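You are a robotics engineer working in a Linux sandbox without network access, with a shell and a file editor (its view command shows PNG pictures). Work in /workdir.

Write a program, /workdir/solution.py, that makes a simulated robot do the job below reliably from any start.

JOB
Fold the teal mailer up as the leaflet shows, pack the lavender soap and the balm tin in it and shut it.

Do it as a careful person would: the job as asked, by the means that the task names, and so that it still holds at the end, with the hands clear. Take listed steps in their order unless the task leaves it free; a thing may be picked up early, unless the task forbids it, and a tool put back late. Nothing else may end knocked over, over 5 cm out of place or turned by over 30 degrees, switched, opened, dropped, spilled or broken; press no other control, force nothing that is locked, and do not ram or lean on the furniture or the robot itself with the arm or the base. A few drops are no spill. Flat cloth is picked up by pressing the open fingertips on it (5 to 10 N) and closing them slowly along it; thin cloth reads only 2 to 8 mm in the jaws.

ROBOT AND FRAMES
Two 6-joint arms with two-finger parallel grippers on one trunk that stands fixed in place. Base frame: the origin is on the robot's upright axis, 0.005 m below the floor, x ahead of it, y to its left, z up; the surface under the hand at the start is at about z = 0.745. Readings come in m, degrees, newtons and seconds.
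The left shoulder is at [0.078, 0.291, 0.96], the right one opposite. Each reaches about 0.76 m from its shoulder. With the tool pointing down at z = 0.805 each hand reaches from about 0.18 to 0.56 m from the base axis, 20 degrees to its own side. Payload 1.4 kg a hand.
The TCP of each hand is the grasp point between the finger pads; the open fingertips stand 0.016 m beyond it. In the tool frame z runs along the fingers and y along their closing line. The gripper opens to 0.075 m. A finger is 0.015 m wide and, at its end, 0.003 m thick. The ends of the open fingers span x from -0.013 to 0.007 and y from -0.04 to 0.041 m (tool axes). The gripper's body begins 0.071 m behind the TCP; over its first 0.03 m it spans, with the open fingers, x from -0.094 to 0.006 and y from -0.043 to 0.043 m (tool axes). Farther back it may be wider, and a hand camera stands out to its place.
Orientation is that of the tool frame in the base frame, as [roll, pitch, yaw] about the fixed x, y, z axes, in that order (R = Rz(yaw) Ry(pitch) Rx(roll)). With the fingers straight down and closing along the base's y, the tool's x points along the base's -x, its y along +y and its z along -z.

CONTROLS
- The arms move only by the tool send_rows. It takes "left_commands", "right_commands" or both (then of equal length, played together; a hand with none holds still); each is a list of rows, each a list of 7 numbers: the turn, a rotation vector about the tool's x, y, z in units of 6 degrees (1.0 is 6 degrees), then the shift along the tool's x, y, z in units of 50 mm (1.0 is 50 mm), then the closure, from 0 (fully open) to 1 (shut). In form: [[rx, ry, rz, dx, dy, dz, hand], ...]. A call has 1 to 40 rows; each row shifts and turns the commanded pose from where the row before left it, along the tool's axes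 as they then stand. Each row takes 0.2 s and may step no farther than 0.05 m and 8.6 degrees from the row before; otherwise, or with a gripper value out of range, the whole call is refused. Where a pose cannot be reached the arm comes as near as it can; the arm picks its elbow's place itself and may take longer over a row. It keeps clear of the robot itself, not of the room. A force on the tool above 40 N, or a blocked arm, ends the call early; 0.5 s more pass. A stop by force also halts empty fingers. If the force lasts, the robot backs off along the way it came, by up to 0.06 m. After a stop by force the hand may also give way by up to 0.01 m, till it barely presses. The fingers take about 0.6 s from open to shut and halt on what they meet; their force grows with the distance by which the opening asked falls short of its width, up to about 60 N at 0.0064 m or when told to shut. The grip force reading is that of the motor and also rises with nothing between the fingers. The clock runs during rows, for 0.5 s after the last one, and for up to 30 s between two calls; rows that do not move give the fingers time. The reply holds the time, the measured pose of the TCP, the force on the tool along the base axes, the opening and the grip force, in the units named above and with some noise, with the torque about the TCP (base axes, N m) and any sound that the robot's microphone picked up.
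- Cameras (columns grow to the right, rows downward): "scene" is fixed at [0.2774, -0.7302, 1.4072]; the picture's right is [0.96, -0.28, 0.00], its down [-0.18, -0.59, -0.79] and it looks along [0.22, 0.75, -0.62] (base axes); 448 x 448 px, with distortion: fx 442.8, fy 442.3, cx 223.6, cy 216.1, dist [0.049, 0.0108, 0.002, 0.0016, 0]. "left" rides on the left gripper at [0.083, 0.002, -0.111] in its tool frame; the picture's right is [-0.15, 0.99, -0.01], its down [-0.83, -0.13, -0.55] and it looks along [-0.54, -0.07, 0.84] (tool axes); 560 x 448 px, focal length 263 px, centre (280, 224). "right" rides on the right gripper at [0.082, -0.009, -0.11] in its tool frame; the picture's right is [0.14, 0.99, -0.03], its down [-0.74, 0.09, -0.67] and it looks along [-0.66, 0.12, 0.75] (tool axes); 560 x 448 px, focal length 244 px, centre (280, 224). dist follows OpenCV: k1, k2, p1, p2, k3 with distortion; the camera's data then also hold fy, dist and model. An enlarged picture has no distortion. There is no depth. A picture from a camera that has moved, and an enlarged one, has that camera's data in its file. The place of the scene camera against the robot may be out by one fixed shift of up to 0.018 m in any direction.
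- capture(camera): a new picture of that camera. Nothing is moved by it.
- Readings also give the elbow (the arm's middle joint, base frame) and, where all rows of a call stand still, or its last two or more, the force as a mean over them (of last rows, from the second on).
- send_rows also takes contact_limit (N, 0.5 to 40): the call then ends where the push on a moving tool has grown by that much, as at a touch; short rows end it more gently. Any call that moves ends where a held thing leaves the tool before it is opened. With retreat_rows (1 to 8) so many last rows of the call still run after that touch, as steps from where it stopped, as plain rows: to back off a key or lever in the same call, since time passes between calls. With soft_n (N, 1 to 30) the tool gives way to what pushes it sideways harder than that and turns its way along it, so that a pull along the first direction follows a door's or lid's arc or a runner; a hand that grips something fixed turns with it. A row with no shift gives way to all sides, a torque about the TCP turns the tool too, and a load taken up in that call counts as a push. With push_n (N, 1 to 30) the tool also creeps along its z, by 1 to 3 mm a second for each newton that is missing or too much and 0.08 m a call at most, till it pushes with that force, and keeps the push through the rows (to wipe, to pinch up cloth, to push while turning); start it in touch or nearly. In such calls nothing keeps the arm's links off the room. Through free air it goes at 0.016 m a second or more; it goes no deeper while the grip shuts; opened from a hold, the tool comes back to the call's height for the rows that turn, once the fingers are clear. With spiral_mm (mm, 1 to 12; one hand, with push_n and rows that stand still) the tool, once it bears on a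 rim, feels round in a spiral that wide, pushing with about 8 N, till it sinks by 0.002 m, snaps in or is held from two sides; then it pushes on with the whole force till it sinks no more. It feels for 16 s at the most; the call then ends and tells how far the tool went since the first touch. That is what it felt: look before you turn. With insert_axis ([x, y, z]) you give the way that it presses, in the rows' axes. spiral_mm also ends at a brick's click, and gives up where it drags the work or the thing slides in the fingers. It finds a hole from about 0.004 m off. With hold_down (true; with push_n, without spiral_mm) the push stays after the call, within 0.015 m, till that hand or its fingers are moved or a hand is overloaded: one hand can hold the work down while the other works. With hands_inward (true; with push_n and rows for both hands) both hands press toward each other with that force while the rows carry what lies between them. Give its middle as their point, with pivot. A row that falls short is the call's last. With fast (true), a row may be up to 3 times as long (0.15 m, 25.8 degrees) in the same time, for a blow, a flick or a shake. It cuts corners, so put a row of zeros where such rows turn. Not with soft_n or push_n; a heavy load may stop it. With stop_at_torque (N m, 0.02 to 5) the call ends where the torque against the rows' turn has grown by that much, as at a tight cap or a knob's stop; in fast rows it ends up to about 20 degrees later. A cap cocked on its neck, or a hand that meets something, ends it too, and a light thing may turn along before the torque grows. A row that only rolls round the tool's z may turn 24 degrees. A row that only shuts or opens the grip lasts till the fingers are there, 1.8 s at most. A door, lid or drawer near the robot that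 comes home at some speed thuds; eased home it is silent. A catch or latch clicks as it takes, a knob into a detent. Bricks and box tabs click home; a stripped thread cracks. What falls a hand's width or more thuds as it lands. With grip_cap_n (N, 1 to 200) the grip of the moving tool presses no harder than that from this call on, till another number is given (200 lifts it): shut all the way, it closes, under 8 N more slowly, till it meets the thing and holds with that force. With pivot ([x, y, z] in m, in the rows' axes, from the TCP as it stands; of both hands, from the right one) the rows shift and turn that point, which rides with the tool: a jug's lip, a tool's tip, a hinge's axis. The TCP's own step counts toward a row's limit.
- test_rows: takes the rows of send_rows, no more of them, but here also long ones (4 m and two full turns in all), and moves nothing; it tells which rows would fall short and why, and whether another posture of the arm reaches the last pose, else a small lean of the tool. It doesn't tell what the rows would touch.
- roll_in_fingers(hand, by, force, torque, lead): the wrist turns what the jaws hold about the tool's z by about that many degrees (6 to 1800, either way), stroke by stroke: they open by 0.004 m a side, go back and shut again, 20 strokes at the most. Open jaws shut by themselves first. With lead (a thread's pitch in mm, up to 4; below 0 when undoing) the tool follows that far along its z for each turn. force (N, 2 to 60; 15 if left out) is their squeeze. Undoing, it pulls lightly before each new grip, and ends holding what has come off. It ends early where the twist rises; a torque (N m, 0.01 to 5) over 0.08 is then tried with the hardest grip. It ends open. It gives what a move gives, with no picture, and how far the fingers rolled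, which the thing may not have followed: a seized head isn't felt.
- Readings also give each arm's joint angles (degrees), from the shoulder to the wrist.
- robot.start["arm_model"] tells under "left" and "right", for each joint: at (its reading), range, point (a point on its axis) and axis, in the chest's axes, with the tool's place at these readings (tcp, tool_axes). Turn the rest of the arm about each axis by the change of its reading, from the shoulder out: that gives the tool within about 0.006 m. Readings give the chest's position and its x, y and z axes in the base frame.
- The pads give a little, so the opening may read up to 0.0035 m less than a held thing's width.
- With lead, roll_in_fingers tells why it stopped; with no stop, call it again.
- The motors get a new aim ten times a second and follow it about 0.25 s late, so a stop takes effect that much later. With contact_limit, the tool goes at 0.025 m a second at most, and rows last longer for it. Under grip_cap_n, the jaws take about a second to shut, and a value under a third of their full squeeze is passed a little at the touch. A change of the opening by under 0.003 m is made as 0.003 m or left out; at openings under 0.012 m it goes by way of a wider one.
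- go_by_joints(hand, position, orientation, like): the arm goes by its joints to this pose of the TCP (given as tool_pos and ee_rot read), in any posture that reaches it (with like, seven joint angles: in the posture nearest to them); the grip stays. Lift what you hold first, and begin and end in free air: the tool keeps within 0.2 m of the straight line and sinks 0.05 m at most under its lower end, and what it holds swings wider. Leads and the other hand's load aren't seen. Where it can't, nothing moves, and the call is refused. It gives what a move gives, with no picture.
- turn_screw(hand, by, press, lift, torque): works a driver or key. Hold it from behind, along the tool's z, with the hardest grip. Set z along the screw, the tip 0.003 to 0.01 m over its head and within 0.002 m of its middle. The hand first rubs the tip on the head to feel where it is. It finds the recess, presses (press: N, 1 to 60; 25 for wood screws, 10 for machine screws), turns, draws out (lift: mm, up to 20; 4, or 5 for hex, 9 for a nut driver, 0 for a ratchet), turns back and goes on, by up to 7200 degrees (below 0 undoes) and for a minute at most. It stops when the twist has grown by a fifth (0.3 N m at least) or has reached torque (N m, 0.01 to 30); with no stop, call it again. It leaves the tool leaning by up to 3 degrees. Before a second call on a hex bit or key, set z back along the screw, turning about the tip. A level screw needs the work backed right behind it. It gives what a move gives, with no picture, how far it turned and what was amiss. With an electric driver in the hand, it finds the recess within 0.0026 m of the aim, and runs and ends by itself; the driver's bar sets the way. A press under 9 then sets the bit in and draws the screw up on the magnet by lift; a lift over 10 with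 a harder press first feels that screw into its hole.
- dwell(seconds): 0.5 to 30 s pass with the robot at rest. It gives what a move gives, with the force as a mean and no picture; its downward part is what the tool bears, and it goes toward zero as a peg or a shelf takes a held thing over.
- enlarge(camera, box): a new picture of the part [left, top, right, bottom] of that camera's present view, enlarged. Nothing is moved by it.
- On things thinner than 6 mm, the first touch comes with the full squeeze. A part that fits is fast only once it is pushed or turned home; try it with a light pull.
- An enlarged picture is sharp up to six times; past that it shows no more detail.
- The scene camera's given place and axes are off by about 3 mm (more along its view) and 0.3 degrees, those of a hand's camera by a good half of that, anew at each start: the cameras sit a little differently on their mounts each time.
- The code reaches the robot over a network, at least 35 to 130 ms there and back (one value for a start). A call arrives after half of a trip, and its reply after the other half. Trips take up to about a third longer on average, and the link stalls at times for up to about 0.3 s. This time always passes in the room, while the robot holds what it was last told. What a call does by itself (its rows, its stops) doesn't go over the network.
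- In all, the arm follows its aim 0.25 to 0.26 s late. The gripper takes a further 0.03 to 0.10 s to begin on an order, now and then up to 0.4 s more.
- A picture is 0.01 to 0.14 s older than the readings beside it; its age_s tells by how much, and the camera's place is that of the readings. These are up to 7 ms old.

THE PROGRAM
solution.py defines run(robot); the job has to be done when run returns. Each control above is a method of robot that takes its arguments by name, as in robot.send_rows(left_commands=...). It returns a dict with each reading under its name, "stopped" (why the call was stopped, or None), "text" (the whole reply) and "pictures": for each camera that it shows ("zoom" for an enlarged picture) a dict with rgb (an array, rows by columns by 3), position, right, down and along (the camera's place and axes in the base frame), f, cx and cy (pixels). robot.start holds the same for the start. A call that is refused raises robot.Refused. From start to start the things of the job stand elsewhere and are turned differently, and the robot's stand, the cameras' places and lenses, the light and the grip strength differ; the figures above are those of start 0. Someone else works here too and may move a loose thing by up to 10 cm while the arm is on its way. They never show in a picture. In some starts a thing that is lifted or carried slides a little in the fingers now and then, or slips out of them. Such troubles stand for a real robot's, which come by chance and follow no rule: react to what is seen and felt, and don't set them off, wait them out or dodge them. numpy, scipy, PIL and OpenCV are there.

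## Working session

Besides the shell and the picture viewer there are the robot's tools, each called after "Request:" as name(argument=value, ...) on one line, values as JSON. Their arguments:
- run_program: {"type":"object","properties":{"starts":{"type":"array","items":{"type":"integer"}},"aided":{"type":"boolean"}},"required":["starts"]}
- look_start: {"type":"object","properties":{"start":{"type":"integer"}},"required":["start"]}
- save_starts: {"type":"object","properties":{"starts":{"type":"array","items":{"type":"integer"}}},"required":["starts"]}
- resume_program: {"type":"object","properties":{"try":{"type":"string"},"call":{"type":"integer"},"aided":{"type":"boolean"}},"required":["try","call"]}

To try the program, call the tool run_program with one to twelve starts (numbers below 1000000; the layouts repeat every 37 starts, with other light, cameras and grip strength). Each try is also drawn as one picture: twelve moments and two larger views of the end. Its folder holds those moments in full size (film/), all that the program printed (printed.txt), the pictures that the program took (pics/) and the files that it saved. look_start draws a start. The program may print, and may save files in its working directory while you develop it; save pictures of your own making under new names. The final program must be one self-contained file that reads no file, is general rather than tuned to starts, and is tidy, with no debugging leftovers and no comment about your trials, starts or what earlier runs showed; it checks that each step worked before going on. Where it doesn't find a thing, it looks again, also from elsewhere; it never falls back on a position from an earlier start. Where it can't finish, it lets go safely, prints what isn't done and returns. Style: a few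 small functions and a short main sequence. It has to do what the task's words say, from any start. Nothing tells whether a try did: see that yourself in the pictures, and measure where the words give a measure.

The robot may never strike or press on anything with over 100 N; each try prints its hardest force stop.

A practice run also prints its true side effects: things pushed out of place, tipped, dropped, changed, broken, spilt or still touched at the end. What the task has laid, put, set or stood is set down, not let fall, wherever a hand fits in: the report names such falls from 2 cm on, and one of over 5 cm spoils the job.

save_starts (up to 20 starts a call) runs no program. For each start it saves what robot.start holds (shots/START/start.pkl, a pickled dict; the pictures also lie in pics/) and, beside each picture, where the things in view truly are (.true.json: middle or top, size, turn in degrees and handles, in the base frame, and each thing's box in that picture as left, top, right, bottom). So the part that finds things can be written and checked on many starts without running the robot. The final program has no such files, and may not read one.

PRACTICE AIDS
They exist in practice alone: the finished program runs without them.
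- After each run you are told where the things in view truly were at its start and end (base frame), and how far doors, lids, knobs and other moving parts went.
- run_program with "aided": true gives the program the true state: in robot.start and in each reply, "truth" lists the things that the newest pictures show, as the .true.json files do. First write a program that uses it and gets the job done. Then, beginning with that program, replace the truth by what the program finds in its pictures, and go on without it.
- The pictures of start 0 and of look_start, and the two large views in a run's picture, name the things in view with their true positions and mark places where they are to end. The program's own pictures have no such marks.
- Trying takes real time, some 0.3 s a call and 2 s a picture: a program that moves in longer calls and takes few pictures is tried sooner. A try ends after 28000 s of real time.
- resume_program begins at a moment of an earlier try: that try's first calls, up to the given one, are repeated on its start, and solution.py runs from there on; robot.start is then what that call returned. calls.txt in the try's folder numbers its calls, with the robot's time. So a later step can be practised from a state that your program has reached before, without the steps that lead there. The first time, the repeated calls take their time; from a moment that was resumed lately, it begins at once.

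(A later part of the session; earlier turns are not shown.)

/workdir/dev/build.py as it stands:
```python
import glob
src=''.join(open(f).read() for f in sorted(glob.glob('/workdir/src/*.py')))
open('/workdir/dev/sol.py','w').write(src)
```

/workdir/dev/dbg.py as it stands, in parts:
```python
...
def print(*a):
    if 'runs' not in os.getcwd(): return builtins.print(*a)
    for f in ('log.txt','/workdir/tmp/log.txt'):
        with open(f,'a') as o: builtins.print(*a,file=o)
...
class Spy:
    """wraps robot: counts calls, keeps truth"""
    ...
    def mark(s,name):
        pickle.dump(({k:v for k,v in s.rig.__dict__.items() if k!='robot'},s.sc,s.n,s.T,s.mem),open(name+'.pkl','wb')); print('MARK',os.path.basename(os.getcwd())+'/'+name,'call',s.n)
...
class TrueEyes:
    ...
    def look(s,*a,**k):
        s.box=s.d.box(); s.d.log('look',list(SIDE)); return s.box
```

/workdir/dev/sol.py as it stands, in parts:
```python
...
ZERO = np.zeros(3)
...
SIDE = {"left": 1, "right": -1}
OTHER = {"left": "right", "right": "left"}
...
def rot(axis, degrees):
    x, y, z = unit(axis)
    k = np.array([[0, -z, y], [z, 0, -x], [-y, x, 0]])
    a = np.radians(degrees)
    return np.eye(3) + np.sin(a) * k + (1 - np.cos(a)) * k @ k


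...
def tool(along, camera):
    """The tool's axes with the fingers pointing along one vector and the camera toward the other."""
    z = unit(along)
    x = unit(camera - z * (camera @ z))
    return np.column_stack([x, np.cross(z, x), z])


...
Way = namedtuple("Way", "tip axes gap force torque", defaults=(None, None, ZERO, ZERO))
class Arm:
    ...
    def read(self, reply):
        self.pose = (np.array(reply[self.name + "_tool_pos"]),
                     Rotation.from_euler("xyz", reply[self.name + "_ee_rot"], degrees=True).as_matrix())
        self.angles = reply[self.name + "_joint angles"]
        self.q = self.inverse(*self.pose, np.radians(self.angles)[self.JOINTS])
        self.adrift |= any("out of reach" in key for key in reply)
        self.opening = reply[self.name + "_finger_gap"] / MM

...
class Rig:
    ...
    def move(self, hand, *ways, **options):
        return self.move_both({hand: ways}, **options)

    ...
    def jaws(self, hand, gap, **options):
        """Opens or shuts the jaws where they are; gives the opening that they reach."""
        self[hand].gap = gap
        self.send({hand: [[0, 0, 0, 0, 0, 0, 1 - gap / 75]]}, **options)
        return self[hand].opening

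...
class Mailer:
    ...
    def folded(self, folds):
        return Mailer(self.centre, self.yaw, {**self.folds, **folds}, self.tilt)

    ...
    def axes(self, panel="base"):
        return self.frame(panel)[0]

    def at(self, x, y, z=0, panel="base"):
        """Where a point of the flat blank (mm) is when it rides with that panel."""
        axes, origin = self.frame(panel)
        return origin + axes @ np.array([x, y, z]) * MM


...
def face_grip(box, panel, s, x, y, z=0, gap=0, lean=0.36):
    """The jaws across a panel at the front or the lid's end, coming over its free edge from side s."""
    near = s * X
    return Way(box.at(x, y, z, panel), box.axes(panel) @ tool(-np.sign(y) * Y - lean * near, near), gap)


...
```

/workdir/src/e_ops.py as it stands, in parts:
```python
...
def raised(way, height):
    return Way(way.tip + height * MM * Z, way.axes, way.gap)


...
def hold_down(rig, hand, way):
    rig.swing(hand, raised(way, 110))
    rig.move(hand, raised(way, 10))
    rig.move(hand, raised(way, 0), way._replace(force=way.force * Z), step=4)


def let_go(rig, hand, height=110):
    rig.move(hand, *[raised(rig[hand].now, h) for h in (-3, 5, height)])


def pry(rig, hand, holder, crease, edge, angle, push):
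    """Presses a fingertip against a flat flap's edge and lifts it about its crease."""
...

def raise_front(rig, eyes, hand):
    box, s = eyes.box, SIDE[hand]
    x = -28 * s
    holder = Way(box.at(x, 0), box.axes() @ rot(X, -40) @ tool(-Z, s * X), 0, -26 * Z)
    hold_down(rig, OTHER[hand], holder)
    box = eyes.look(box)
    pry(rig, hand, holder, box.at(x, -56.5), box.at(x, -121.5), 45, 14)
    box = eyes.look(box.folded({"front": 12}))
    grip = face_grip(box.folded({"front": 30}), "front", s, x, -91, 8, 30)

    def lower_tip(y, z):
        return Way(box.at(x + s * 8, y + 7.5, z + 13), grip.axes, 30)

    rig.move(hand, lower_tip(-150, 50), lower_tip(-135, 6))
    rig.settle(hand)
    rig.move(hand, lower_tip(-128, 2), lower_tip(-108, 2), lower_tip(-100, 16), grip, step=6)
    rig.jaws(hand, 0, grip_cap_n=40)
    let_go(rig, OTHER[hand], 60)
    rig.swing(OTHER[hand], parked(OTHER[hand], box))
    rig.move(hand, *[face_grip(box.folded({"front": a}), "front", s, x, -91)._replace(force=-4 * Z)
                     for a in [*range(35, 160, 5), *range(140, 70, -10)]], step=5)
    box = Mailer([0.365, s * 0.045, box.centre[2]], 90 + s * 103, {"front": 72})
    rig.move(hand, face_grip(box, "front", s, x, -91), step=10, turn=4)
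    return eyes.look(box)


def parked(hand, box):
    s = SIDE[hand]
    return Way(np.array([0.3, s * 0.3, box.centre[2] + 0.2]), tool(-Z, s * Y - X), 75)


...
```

Request:
resume_program(try="037_start0", call=151, aided=true)

```text
start 0: the program ran to its end; ended at 323 s after 17 calls; force stops 0; side effects: none; picture: runs/044_start0/film.png
truly, at the start (base frame, m): teal mailer middle [0.424, 0.087, 0.747], turned 111.0 degrees; lavender soap middle [0.304, -0.266, 0.756], turned 176.0 degrees; teal mailer inside top [0.421, 0.086, 0.748], turned 111.0 degrees; balm tin middle [0.436, 0.391, 0.754], turned -72.0 degrees; teal mailer right back ear middle [0.304, 0.159, 0.747], turned to 0.0 degrees (shut 90.0, open 0.0); teal mailer right lid wing middle [0.224, 0.119, 0.747], turned to 0.0 degrees (shut 90.0, open 0.0); teal mailer right outer wall middle [0.382, 0.201, 0.747], turned to -0.0 degrees (shut 90.0, open 0.0); teal mailer right wall top middle [0.369, 0.234, 0.747], turned to 0.0 degrees (shut 90.0, open 0.0); teal mailer back wall middle [0.341, 0.056, 0.747], turned to -0.0 degrees (shut 90.0, open 0.0); teal mailer left lid wing middle [0.295, -0.07, 0.747], turned to 0.0 degrees (shut 90.0, open 0.0); teal mailer right inner wall middle [0.357, 0.267, 0.747], turned to 0.0 degrees (shut 90.0, open 0.0); teal mailer lid middle [0.259, 0.025, 0.747], turned to -0.0 degrees (shut 90.0, open 0.0); teal mailer tuck flap middle [0.181, -0.005, 0.747], turned to -0.0 degrees (shut 90.0, open 0.0); teal mailer left back ear middle [0.381, -0.047, 0.747], turned to 0.0 degrees (shut 90.0, open 0.0); teal mailer right front ear middle [0.468, 0.221, 0.747], turned to -0.0 degrees (shut 90.0, open 0.0); teal mailer front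 wall middle [0.507, 0.119, 0.747], turned to 0.0 degrees (shut 90.0, open 0.0)
truly, at the end (base frame, m): teal mailer middle [0.398, 0.074, 0.747], turned 179.0 degrees; lavender soap middle [0.475, -0.416, 0.756], turned 143.0 degrees; teal mailer inside top [0.398, 0.07, 0.748], turned 179.0 degrees; teal mailer right front ear middle [0.29, 0.15, 0.773], turned to -0.8 degrees (shut 90.0, open 0.0); teal mailer tuck flap middle [0.395, -0.074, 0.926], turned to -0.3 degrees (shut 90.0, open 0.0); teal mailer front wall middle [0.4, 0.148, 0.774], turned to 56.6 degrees (shut 90.0, open 0.0); teal mailer right lid wing middle [0.295, -0.026, 0.856], turned to 0.0 degrees (shut 90.0, open 0.0); teal mailer lid middle [0.396, -0.028, 0.856], turned to -19.7 degrees (shut 90.0, open 0.0); teal mailer right outer wall middle [0.277, 0.077, 0.747], turned to 0.0 degrees (shut 90.0, open 0.0); teal mailer right wall top middle [0.241, 0.077, 0.747], turned to 0.5 degrees (shut 90.0, open 0.0); teal mailer right inner wall middle [0.206, 0.078, 0.747], turned to 0.1 degrees (shut 90.0, open 0.0); teal mailer left front ear middle [0.51, 0.146, 0.773], turned to -1.2 degrees (shut 90.0, open 0.0); teal mailer left lid wing middle [0.497, -0.03, 0.856], turned to 0.4 degrees (shut 90.0, open 0.0); teal mailer right back ear middle [0.287, 0.008, 0.776], turned to -11.4 degrees (shut 90.0, open 0.0); teal mailer back wall middle [0.397, 0.01, 0.779], turned to 76.3 degrees (shut 90.0, open 0.0); teal mailer left outer wall middle [0.519, 0.072, 0.747], turned to 0.3 degrees (shut 90.0, open 0.0)
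truly, parts that move: teal mailer right back ear turns from 90 (shut) to 0 (open) degrees: 0 at the start, -28.7 to 0.1 on the way, -11.4 at the end; teal mailer right lid wing turns from 90 (shut) to 0 (open) degrees: 0 at the start, 0 to 0 on the way, 0 at the end; teal mailer right outer wall turns from 90 (shut) to 0 (open) degrees: -0 at the start, -0 to 2.4 on the way, 0 at the end; teal mailer right wall top turns from 90 (shut) to 0 (open) degrees: 0 at the start, 0 to 0.6 on the way, 0.5 at the end; teal mailer back wall turns from 90 (shut) to 0 (open) degrees: -0 at the start, -1.1 to 149.3 on the way, 76.3 at the end; teal mailer left lid wing turns from 90 (shut) to 0 (open) degrees: 0 at the start, 0 to 0.4 on the way, 0.4 at the end; teal mailer right inner wall turns from 90 (shut) to 0 (open) degrees: 0 at the start, 0 to 0.1 on the way, 0.1 at the end; teal mailer lid turns from 90 (shut) to 0 (open) degrees: -0 at the start, -48.2 to 42.5 on the way, -19.7 at the end
```

```bash
cd /workdir && cat tmp/log.txt
```

```text
[152] . box[378 48 749] y-167 t2 l[-24 -79 23] e[3 -1 -1] f[3 -1 6] g2.6 F50 B72 L-11
[153] . box[378 47 747] y-167 t0 r[39 -3 139] e[-3 -5 -2] f[0 3 4] g2.0 F48 B133 L-36
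[154] . box[378 48 747] y-167 t0 l[-19 -84 17] e[8 -5 -9] f[0 1 0] g34.5 F55 B133 L-36
[155] . box[378 48 747] y-168 t0 l[5 -140 98] e[-2 -1 0] f[-1 1 0] g34.5 F56 B133 L-36
[156] . box[378 48 747] y-168 t0 l[17 -261 197] e[-4 2 -3] f[1 0 0] g74.5 F56 B133 L-36
[156] look box[378 48 747] y-168 t0 l[17 -261 197] e[-4 2 -3] f[1 0 0] g74.5 r[40 -2 139] e[-3 -6 -2] f[0 2 6] g2.0 F56 B133 L-36
[157] . box[378 48 747] y-168 t0 r[41 -10 133] e[-1 -1 2] f[0 1 11] g2.0 F56 B138 L-38 be+-3 be--3
[158] . box[378 48 747] y-168 t0 r[41 -15 129] e[-1 1 7] f[1 0 19] g2.3 F56 B142 L-41 be+-9 be--9
   # 159 {'right hand out of reach, approached as far as the arm can': "row 3 (row 3: the arm would meet the robot's body; short by 0.009 m and 1.0 degrees)"}
[159] . box[378 48 747] y-168 t0 r[43 -17 122] e[1 3 11] f[1 1 25] g2.3 F56 B146 L-45 be+-18 be--18
   # 160 {'right hand out of reach, approached as far as the arm can': "row 1 (row 1: the arm would meet the robot's body; short by 0.015 m and 2.0 degrees)"}
[160] . box[378 48 747] y-168 t0 r[43 -18 121] e[1 5 21] f[1 0 23] g2.3 F56 B148 L-46 be+-24 be--24
   # 161 {'right hand out of reach, approached as far as the arm can': "row 1 (row 1: the arm would meet the robot's body; short by 0.016 m and 3.0 degrees)"}
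[161] . box[378 48 747] y-168 t0 r[43 -19 120] e[1 5 25] f[1 0 22] g2.3 F56 B149 L-48 be+-28 be--28
[163] . box[417 56 800] y-165 t28 r[70 44 172] e[-14 -14 70] f[0 -2 1] g2.0 F56 B78 L-19 be+-11 o+2 be--11
[164] . box[407 62 760] y-173 t13 r[54 60 211] e[-13 -17 69] f[0 -1 0] g35.1 F56 B84 L-18 be+-11 be--11
[165] . box[398 74 747] y179 t0 r[113 103 286] e[2 -10 57] f[0 0 -1] g35.1 F57 B76 L-20 be+-11 be--11
[167] . box[398 74 747] y179 t0 r[89 376 199] e[-2 0 -1] f[2 0 -1] g75.1 F57 B76 L-20 be+-11 be--11
MARK 044_start0/a call 168
```

```bash
cd /workdir && cat > solution.py <<'E'
import sys; sys.path.insert(0,'/workdir/dev')
from dbg import *
def run(robot):
    d=Spy(robot,'037_start0/a'); rig=d.rig; o='left'
    F=lambda: d.box().folds['front']
    def W(a,gap=0,f=0): return face_grip(box.folded({'front':a}),'front',1,-28,-91,0,gap)._replace(force=-f*Z)
    for a,wait in ((60,0),(60,10),(50,0),(40,0),(80,0),(95,0),(110,0),(125,0),(140,0),(140,0),(90,15)):
        box=d.box(); box.centre[2]=.747; a0=F()
        rig.move(o,W(a0,None)); rig.jaws(o,0,grip_cap_n=200)
        rig.move(o,*[W(x,0,4) for x in np.linspace(a0,a,8)],step=8)
        if wait: d.dwell(seconds=wait)
        held=F(); rig.move(o,W(a,0)); rig.jaws(o,75); rig.move(o,W(70,75)); r=F(); d.dwell(seconds=2)
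        print(f'from {a0} held {held} wait {wait} -> {r} -> {F()}')
E
```

```text
(no output)
```

Request:
resume_program(try="037_start0", call=125, aided=true)

```text
start 0: the program crashed; ended at 346 s after 59 calls; force stops 0; side effects: gift front is still touched; picture: runs/045_start0/film.png
truly, at the start (base frame, m): teal mailer middle [0.424, 0.087, 0.747], turned 111.0 degrees; lavender soap middle [0.304, -0.266, 0.756], turned 176.0 degrees; teal mailer inside top [0.421, 0.086, 0.748], turned 111.0 degrees; balm tin middle [0.436, 0.391, 0.754], turned -72.0 degrees; teal mailer right back ear middle [0.304, 0.159, 0.747], turned to 0.0 degrees (shut 90.0, open 0.0); teal mailer right lid wing middle [0.224, 0.119, 0.747], turned to 0.0 degrees (shut 90.0, open 0.0); teal mailer right outer wall middle [0.382, 0.201, 0.747], turned to -0.0 degrees (shut 90.0, open 0.0); teal mailer right wall top middle [0.369, 0.234, 0.747], turned to 0.0 degrees (shut 90.0, open 0.0); teal mailer back wall middle [0.341, 0.056, 0.747], turned to -0.0 degrees (shut 90.0, open 0.0); teal mailer left lid wing middle [0.295, -0.07, 0.747], turned to 0.0 degrees (shut 90.0, open 0.0); teal mailer right inner wall middle [0.357, 0.267, 0.747], turned to 0.0 degrees (shut 90.0, open 0.0); teal mailer lid middle [0.259, 0.025, 0.747], turned to -0.0 degrees (shut 90.0, open 0.0); teal mailer tuck flap middle [0.181, -0.005, 0.747], turned to -0.0 degrees (shut 90.0, open 0.0); teal mailer left back ear middle [0.381, -0.047, 0.747], turned to 0.0 degrees (shut 90.0, open 0.0); teal mailer right front ear middle [0.468, 0.221, 0.747], turned to -0.0 degrees (shut 90.0, open 0.0); teal mailer front wall middle [0.507, 0.119, 0.747], turned to 0.0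 degrees (shut 90.0, open 0.0)
truly, at the end (base frame, m): teal mailer middle [0.375, 0.048, 0.747], turned -174.0 degrees; lavender soap middle [0.475, -0.416, 0.756], turned 143.0 degrees; teal mailer inside top [0.375, 0.044, 0.748], turned -174.0 degrees; teal mailer front wall middle [0.368, 0.114, 0.778], turned to 72.4 degrees (shut 90.0, open 0.0); teal mailer left front ear middle [0.477, 0.125, 0.777], turned to -1.1 degrees (shut 90.0, open 0.0); teal mailer left outer wall middle [0.495, 0.06, 0.747], turned to 0.0 degrees (shut 90.0, open 0.0); teal mailer right front ear middle [0.259, 0.103, 0.777], turned to -1.1 degrees (shut 90.0, open 0.0); teal mailer left wall top middle [0.531, 0.064, 0.747], turned to 0.1 degrees (shut 90.0, open 0.0); teal mailer right outer wall middle [0.254, 0.036, 0.747], turned to 0.0 degrees (shut 90.0, open 0.0); teal mailer back wall middle [0.384, -0.041, 0.747], turned to 0.1 degrees (shut 90.0, open 0.0); teal mailer left back ear middle [0.493, -0.028, 0.747], turned to 0.4 degrees (shut 90.0, open 0.0); teal mailer left inner wall middle [0.566, 0.067, 0.747], turned to 0.1 degrees (shut 90.0, open 0.0); teal mailer right wall top middle [0.219, 0.032, 0.747], turned to 0.0 degrees (shut 90.0, open 0.0); teal mailer right back ear middle [0.274, -0.05, 0.747], turned to 0.1 degrees (shut 90.0, open 0.0); teal mailer right inner wall middle [0.183, 0.029, 0.747], turned to 0.0 degrees (shut 90.0, open 0.0); teal mailer tuck flap middle [0.401, -0.211, 0.747], turned to 0.0 degrees (shut 90.0, open 0.0)
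truly, parts that move: teal mailer right back ear turns from 90 (shut) to 0 (open) degrees: 0 at the start, 0 to 0.1 on the way, 0.1 at the end; teal mailer right lid wing turns from 90 (shut) to 0 (open) degrees: 0 at the start, 0 to 0 on the way, 0 at the end; teal mailer right outer wall turns from 90 (shut) to 0 (open) degrees: -0 at the start, -0 to 0.5 on the way, 0 at the end; teal mailer right wall top turns from 90 (shut) to 0 (open) degrees: 0 at the start, 0 to 0.1 on the way, 0 at the end; teal mailer back wall turns from 90 (shut) to 0 (open) degrees: -0 at the start, -0.1 to 0.1 on the way, 0.1 at the end; teal mailer left lid wing turns from 90 (shut) to 0 (open) degrees: 0 at the start, 0 to 0 on the way, 0 at the end; teal mailer right inner wall turns from 90 (shut) to 0 (open) degrees: 0 at the start, 0 to 0 on the way, 0 at the end; teal mailer lid turns from 90 (shut) to 0 (open) degrees: -0 at the start, -0 to 0.1 on the way, 0 at the end
Traceback (most recent call last):
  File "solution.py", line 10, in run
    rig.move(o,*[W(x,0,4) for x in np.linspace(a0,a,8)],step=8)
    ~~~~~~~~^^^^^^^^^^^^^^^^^^^^^^^^^^^^^^^^^^^^^^^^^^^^^^^^^^^
  File "/workdir/dev/sol.py", line 234, in move
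    return self.move_both({hand: ways}, **options)
           ~~~~~~~~~~~~~~^^^^^^^^^^^^^^^^^^^^^^^^^
  File "/workdir/dev/sol.py", line 229, in move_both
    raise Failure(f"the {arm.name} hand cannot reach {start.tip + t * shift}")
sol.Failure: the left hand cannot reach [0.4 0.1 0.8]
```

```bash
cd /workdir && cat tmp/log.txt
```

```text
from 70.9 held 59.5 wait 0 -> 59.3 -> 59.3
from 59.3 held 58.9 wait 10 -> 58.9 -> 58.9
from 58.9 held 49.9 wait 0 -> 56.0 -> 56.0
from 56.0 held 39.6 wait 0 -> 56.0 -> 56.0
from 56.0 held 79.3 wait 0 -> 73.0 -> 73.0
from 73.0 held 94.4 wait 0 -> 73.0 -> 73.0
from 73.0 held 109.5 wait 0 -> 73.0 -> 73.0
from 73.0 held 124.6 wait 0 -> 73.0 -> 73.0
```

```bash
cd /workdir
python3 - <<'E'
s=open('src/e_ops.py').read()
i=s.index("def raise_front"); j=s.index("def parked")
s=s[:i]+'''def raise_front(rig, eyes, hand):
    box, s = eyes.box, SIDE[hand]
    x = -28 * s
    holder = Way(box.at(x, 30), box.axes() @ rot(X, -40) @ tool(-Z, s * X), 0, -26 * Z)
    hold_down(rig, OTHER[hand], holder)
    box = eyes.look(box)
    pry(rig, hand, holder, box.at(x, -56.5), box.at(x, -121.5), 45, 14)
    box = eyes.look(box.folded({"front": 12}))

    def tip(out, height, force=ZERO, tilt=28):
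        return Way(box.at(x, -56.5 - out, height), box.axes() @ rot(X, tilt) @ tool(-Z - 0.2 * s * X, s * X), 0, force)

    def pushing(angle):
        wall = box.folded({"front": angle})
        return tip(0, 0, wall.axes("front") @ [0, angle / 40, 4.5])._replace(tip=wall.at(x, -108, -4, "front"))

    rig.move(hand, tip(90, 50), tip(80, 8))
    rig.move(hand, tip(72, 2), tip(56, 2), *map(pushing, range(15, 126, 10)), step=5)
    eyes.look()
    let_go(rig, OTHER[hand], 60)
    for a, f in ((135, 10), (145, 20), (150, 25), (155, 30), (155, 30), (160, 33), (160, 33)):
        rig.move(hand, *[pushing(a)._replace(force=-f * Z)] * 4, step=2)
        eyes.look()
    rig.move(hand, *[raised(pushing(a), 0) for a in (150, 130, 110, 90, 60)])
    eyes.look()


'''+s[j:]
open('src/e_ops.py','w').write(s)
E
python3 dev/build.py; cat > solution.py <<'E'
import sys; sys.path.insert(0,'/workdir/dev')
from dbg import *
def run(robot):
    d=Spy(robot,'034_start0/a'); rig=d.rig; eyes=TrueEyes(d)
    raise_front(rig,eyes,'left'); d.mark('a')
E
```

```text
(no output)
```

Request:
resume_program(try="034_start0", call=104, aided=true)

```text
start 0: the program ran to its end; ended at 245 s after 23 calls; force stops 0; side effects: none; picture: runs/046_start0/film.png
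truly, at the start (base frame, m): teal mailer middle [0.424, 0.087, 0.747], turned 111.0 degrees; lavender soap middle [0.304, -0.266, 0.756], turned 176.0 degrees; teal mailer inside top [0.421, 0.086, 0.748], turned 111.0 degrees; balm tin middle [0.436, 0.391, 0.754], turned -72.0 degrees; teal mailer right back ear middle [0.304, 0.159, 0.747], turned to 0.0 degrees (shut 90.0, open 0.0); teal mailer right lid wing middle [0.224, 0.119, 0.747], turned to 0.0 degrees (shut 90.0, open 0.0); teal mailer right outer wall middle [0.382, 0.201, 0.747], turned to -0.0 degrees (shut 90.0, open 0.0); teal mailer right wall top middle [0.369, 0.234, 0.747], turned to 0.0 degrees (shut 90.0, open 0.0); teal mailer back wall middle [0.341, 0.056, 0.747], turned to -0.0 degrees (shut 90.0, open 0.0); teal mailer left lid wing middle [0.295, -0.07, 0.747], turned to 0.0 degrees (shut 90.0, open 0.0); teal mailer right inner wall middle [0.357, 0.267, 0.747], turned to 0.0 degrees (shut 90.0, open 0.0); teal mailer lid middle [0.259, 0.025, 0.747], turned to -0.0 degrees (shut 90.0, open 0.0); teal mailer tuck flap middle [0.181, -0.005, 0.747], turned to -0.0 degrees (shut 90.0, open 0.0); teal mailer left back ear middle [0.381, -0.047, 0.747], turned to 0.0 degrees (shut 90.0, open 0.0); teal mailer right front ear middle [0.468, 0.221, 0.747], turned to -0.0 degrees (shut 90.0, open 0.0); teal mailer front wall middle [0.507, 0.119, 0.747], turned to 0.0 degrees (shut 90.0, open 0.0)
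truly, at the end (base frame, m): teal mailer middle [0.355, 0.032, 0.747], turned 163.0 degrees; lavender soap middle [0.475, -0.416, 0.756], turned 143.0 degrees; teal mailer inside top [0.354, 0.028, 0.748], turned 163.0 degrees; balm tin middle [0.436, 0.391, 0.754], turned -72.0 degrees; teal mailer front wall middle [0.376, 0.101, 0.775], turned to 61.4 degrees (shut 90.0, open 0.0); teal mailer left front ear middle [0.481, 0.068, 0.774], turned to 0.0 degrees (shut 90.0, open 0.0); teal mailer back wall middle [0.328, -0.053, 0.747], turned to -0.0 degrees (shut 90.0, open 0.0); teal mailer left outer wall middle [0.47, -0.004, 0.747], turned to 0.0 degrees (shut 90.0, open 0.0); teal mailer left back ear middle [0.434, -0.084, 0.747], turned to 0.1 degrees (shut 90.0, open 0.0); teal mailer left wall top middle [0.505, -0.014, 0.747], turned to 0.1 degrees (shut 90.0, open 0.0); teal mailer right front ear middle [0.271, 0.132, 0.774], turned to 0.0 degrees (shut 90.0, open 0.0); teal mailer right outer wall middle [0.239, 0.067, 0.747], turned to -0.0 degrees (shut 90.0, open 0.0); teal mailer right back ear middle [0.224, -0.02, 0.747], turned to 0.1 degrees (shut 90.0, open 0.0); teal mailer left inner wall middle [0.538, -0.025, 0.747], turned to 0.1 degrees (shut 90.0, open 0.0); teal mailer right wall top middle [0.205, 0.078, 0.747], turned to 0.1 degrees (shut 90.0, open 0.0); teal mailer lid middle [0.303, -0.137, 0.747], turned to 0.0 degrees (shut 90.0, open 0.0)
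truly, parts that move: teal mailer right back ear turns from 90 (shut) to 0 (open) degrees: 0 at the start, 0 to 0.1 on the way, 0.1 at the end; teal mailer right lid wing turns from 90 (shut) to 0 (open) degrees: 0 at the start, 0 to 0 on the way, 0 at the end; teal mailer right outer wall turns from 90 (shut) to 0 (open) degrees: -0 at the start, -0 to -0 on the way, -0 at the end; teal mailer right wall top turns from 90 (shut) to 0 (open) degrees: 0 at the start, 0 to 0.1 on the way, 0.1 at the end; teal mailer back wall turns from 90 (shut) to 0 (open) degrees: -0 at the start, -0 to -0 on the way, -0 at the end; teal mailer left lid wing turns from 90 (shut) to 0 (open) degrees: 0 at the start, 0 to 0.1 on the way, 0.1 at the end; teal mailer right inner wall turns from 90 (shut) to 0 (open) degrees: 0 at the start, 0 to 0 on the way, 0 at the end; teal mailer lid turns from 90 (shut) to 0 (open) degrees: -0 at the start, -0 to 0.2 on the way, 0 at the end
```

```bash
cd /workdir && cat tmp/log.txt
```

```text
[107] look box[372 74 747] y164 t0 l[85 -96 92] e[0 -1 1] f[0 0 -1] g0.0 r[-23 30 1] e[4 0 1] f[-2 0 8] g0.0 
[116] look box[372 74 747] y164 t0 l[-24 -127 57] e[4 -3 -2] f[-1 0 -1] g0.0 r[-18 32 -4] e[10 2 -4] f[0 8 27] g0.0 F15
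[118] look box[372 74 747] y164 t0 l[-25 -36 36] e[3 -5 -9] f[-1 -3 5] g0.0 r[-18 32 -4] e[10 2 -4] f[0 5 26] g0.0 F121
[120] look box[355 32 747] y163 t0 l[-12 -84 10] e[20 -15 -29] f[0 0 0] g0.0 r[-22 -15 59] e[1 -2 3] f[-1 -1 -1] g0.0 F61
[121] look box[355 32 747] y163 t0 l[-7 -88 -2] e[25 -25 -35] f[0 -2 12] g0.0 r[-22 -15 59] e[1 -2 3] f[0 -1 -1] g0.0 F61
[122] look box[355 32 747] y163 t0 l[-6 -88 -3] e[25 -28 -32] f[-1 -4 22] g0.0 r[-22 -15 59] e[1 -2 3] f[0 0 -1] g0.0 F61
[123] look box[355 32 747] y163 t0 l[-4 -87 -4] e[28 -30 -30] f[0 -4 27] g0.0 r[-22 -15 59] e[1 -2 3] f[1 0 -1] g0.0 F61
[124] look box[355 32 747] y163 t0 l[-4 -87 -4] e[28 -30 -30] f[0 -4 27] g0.0 r[-22 -15 59] e[1 -2 3] f[0 0 -1] g0.0 F61
[125] look box[355 32 747] y163 t0 l[-1 -88 -8] e[31 -33 -29] f[0 -4 32] g0.0 r[-22 -15 59] e[1 -2 3] f[0 0 -1] g0.0 F61
[126] look box[355 32 747] y163 t0 l[-1 -88 -8] e[31 -33 -29] f[0 -4 32] g0.0 r[-22 -15 59] e[1 -2 3] f[-1 0 -1] g0.0 F61
[127] look box[355 32 747] y163 t0 l[-28 -132 40] e[3 -1 -2] f[2 0 1] g0.0 r[-22 -15 59] e[1 -2 3] f[1 1 -1] g0.0 F61
MARK 046_start0/a call 127
```

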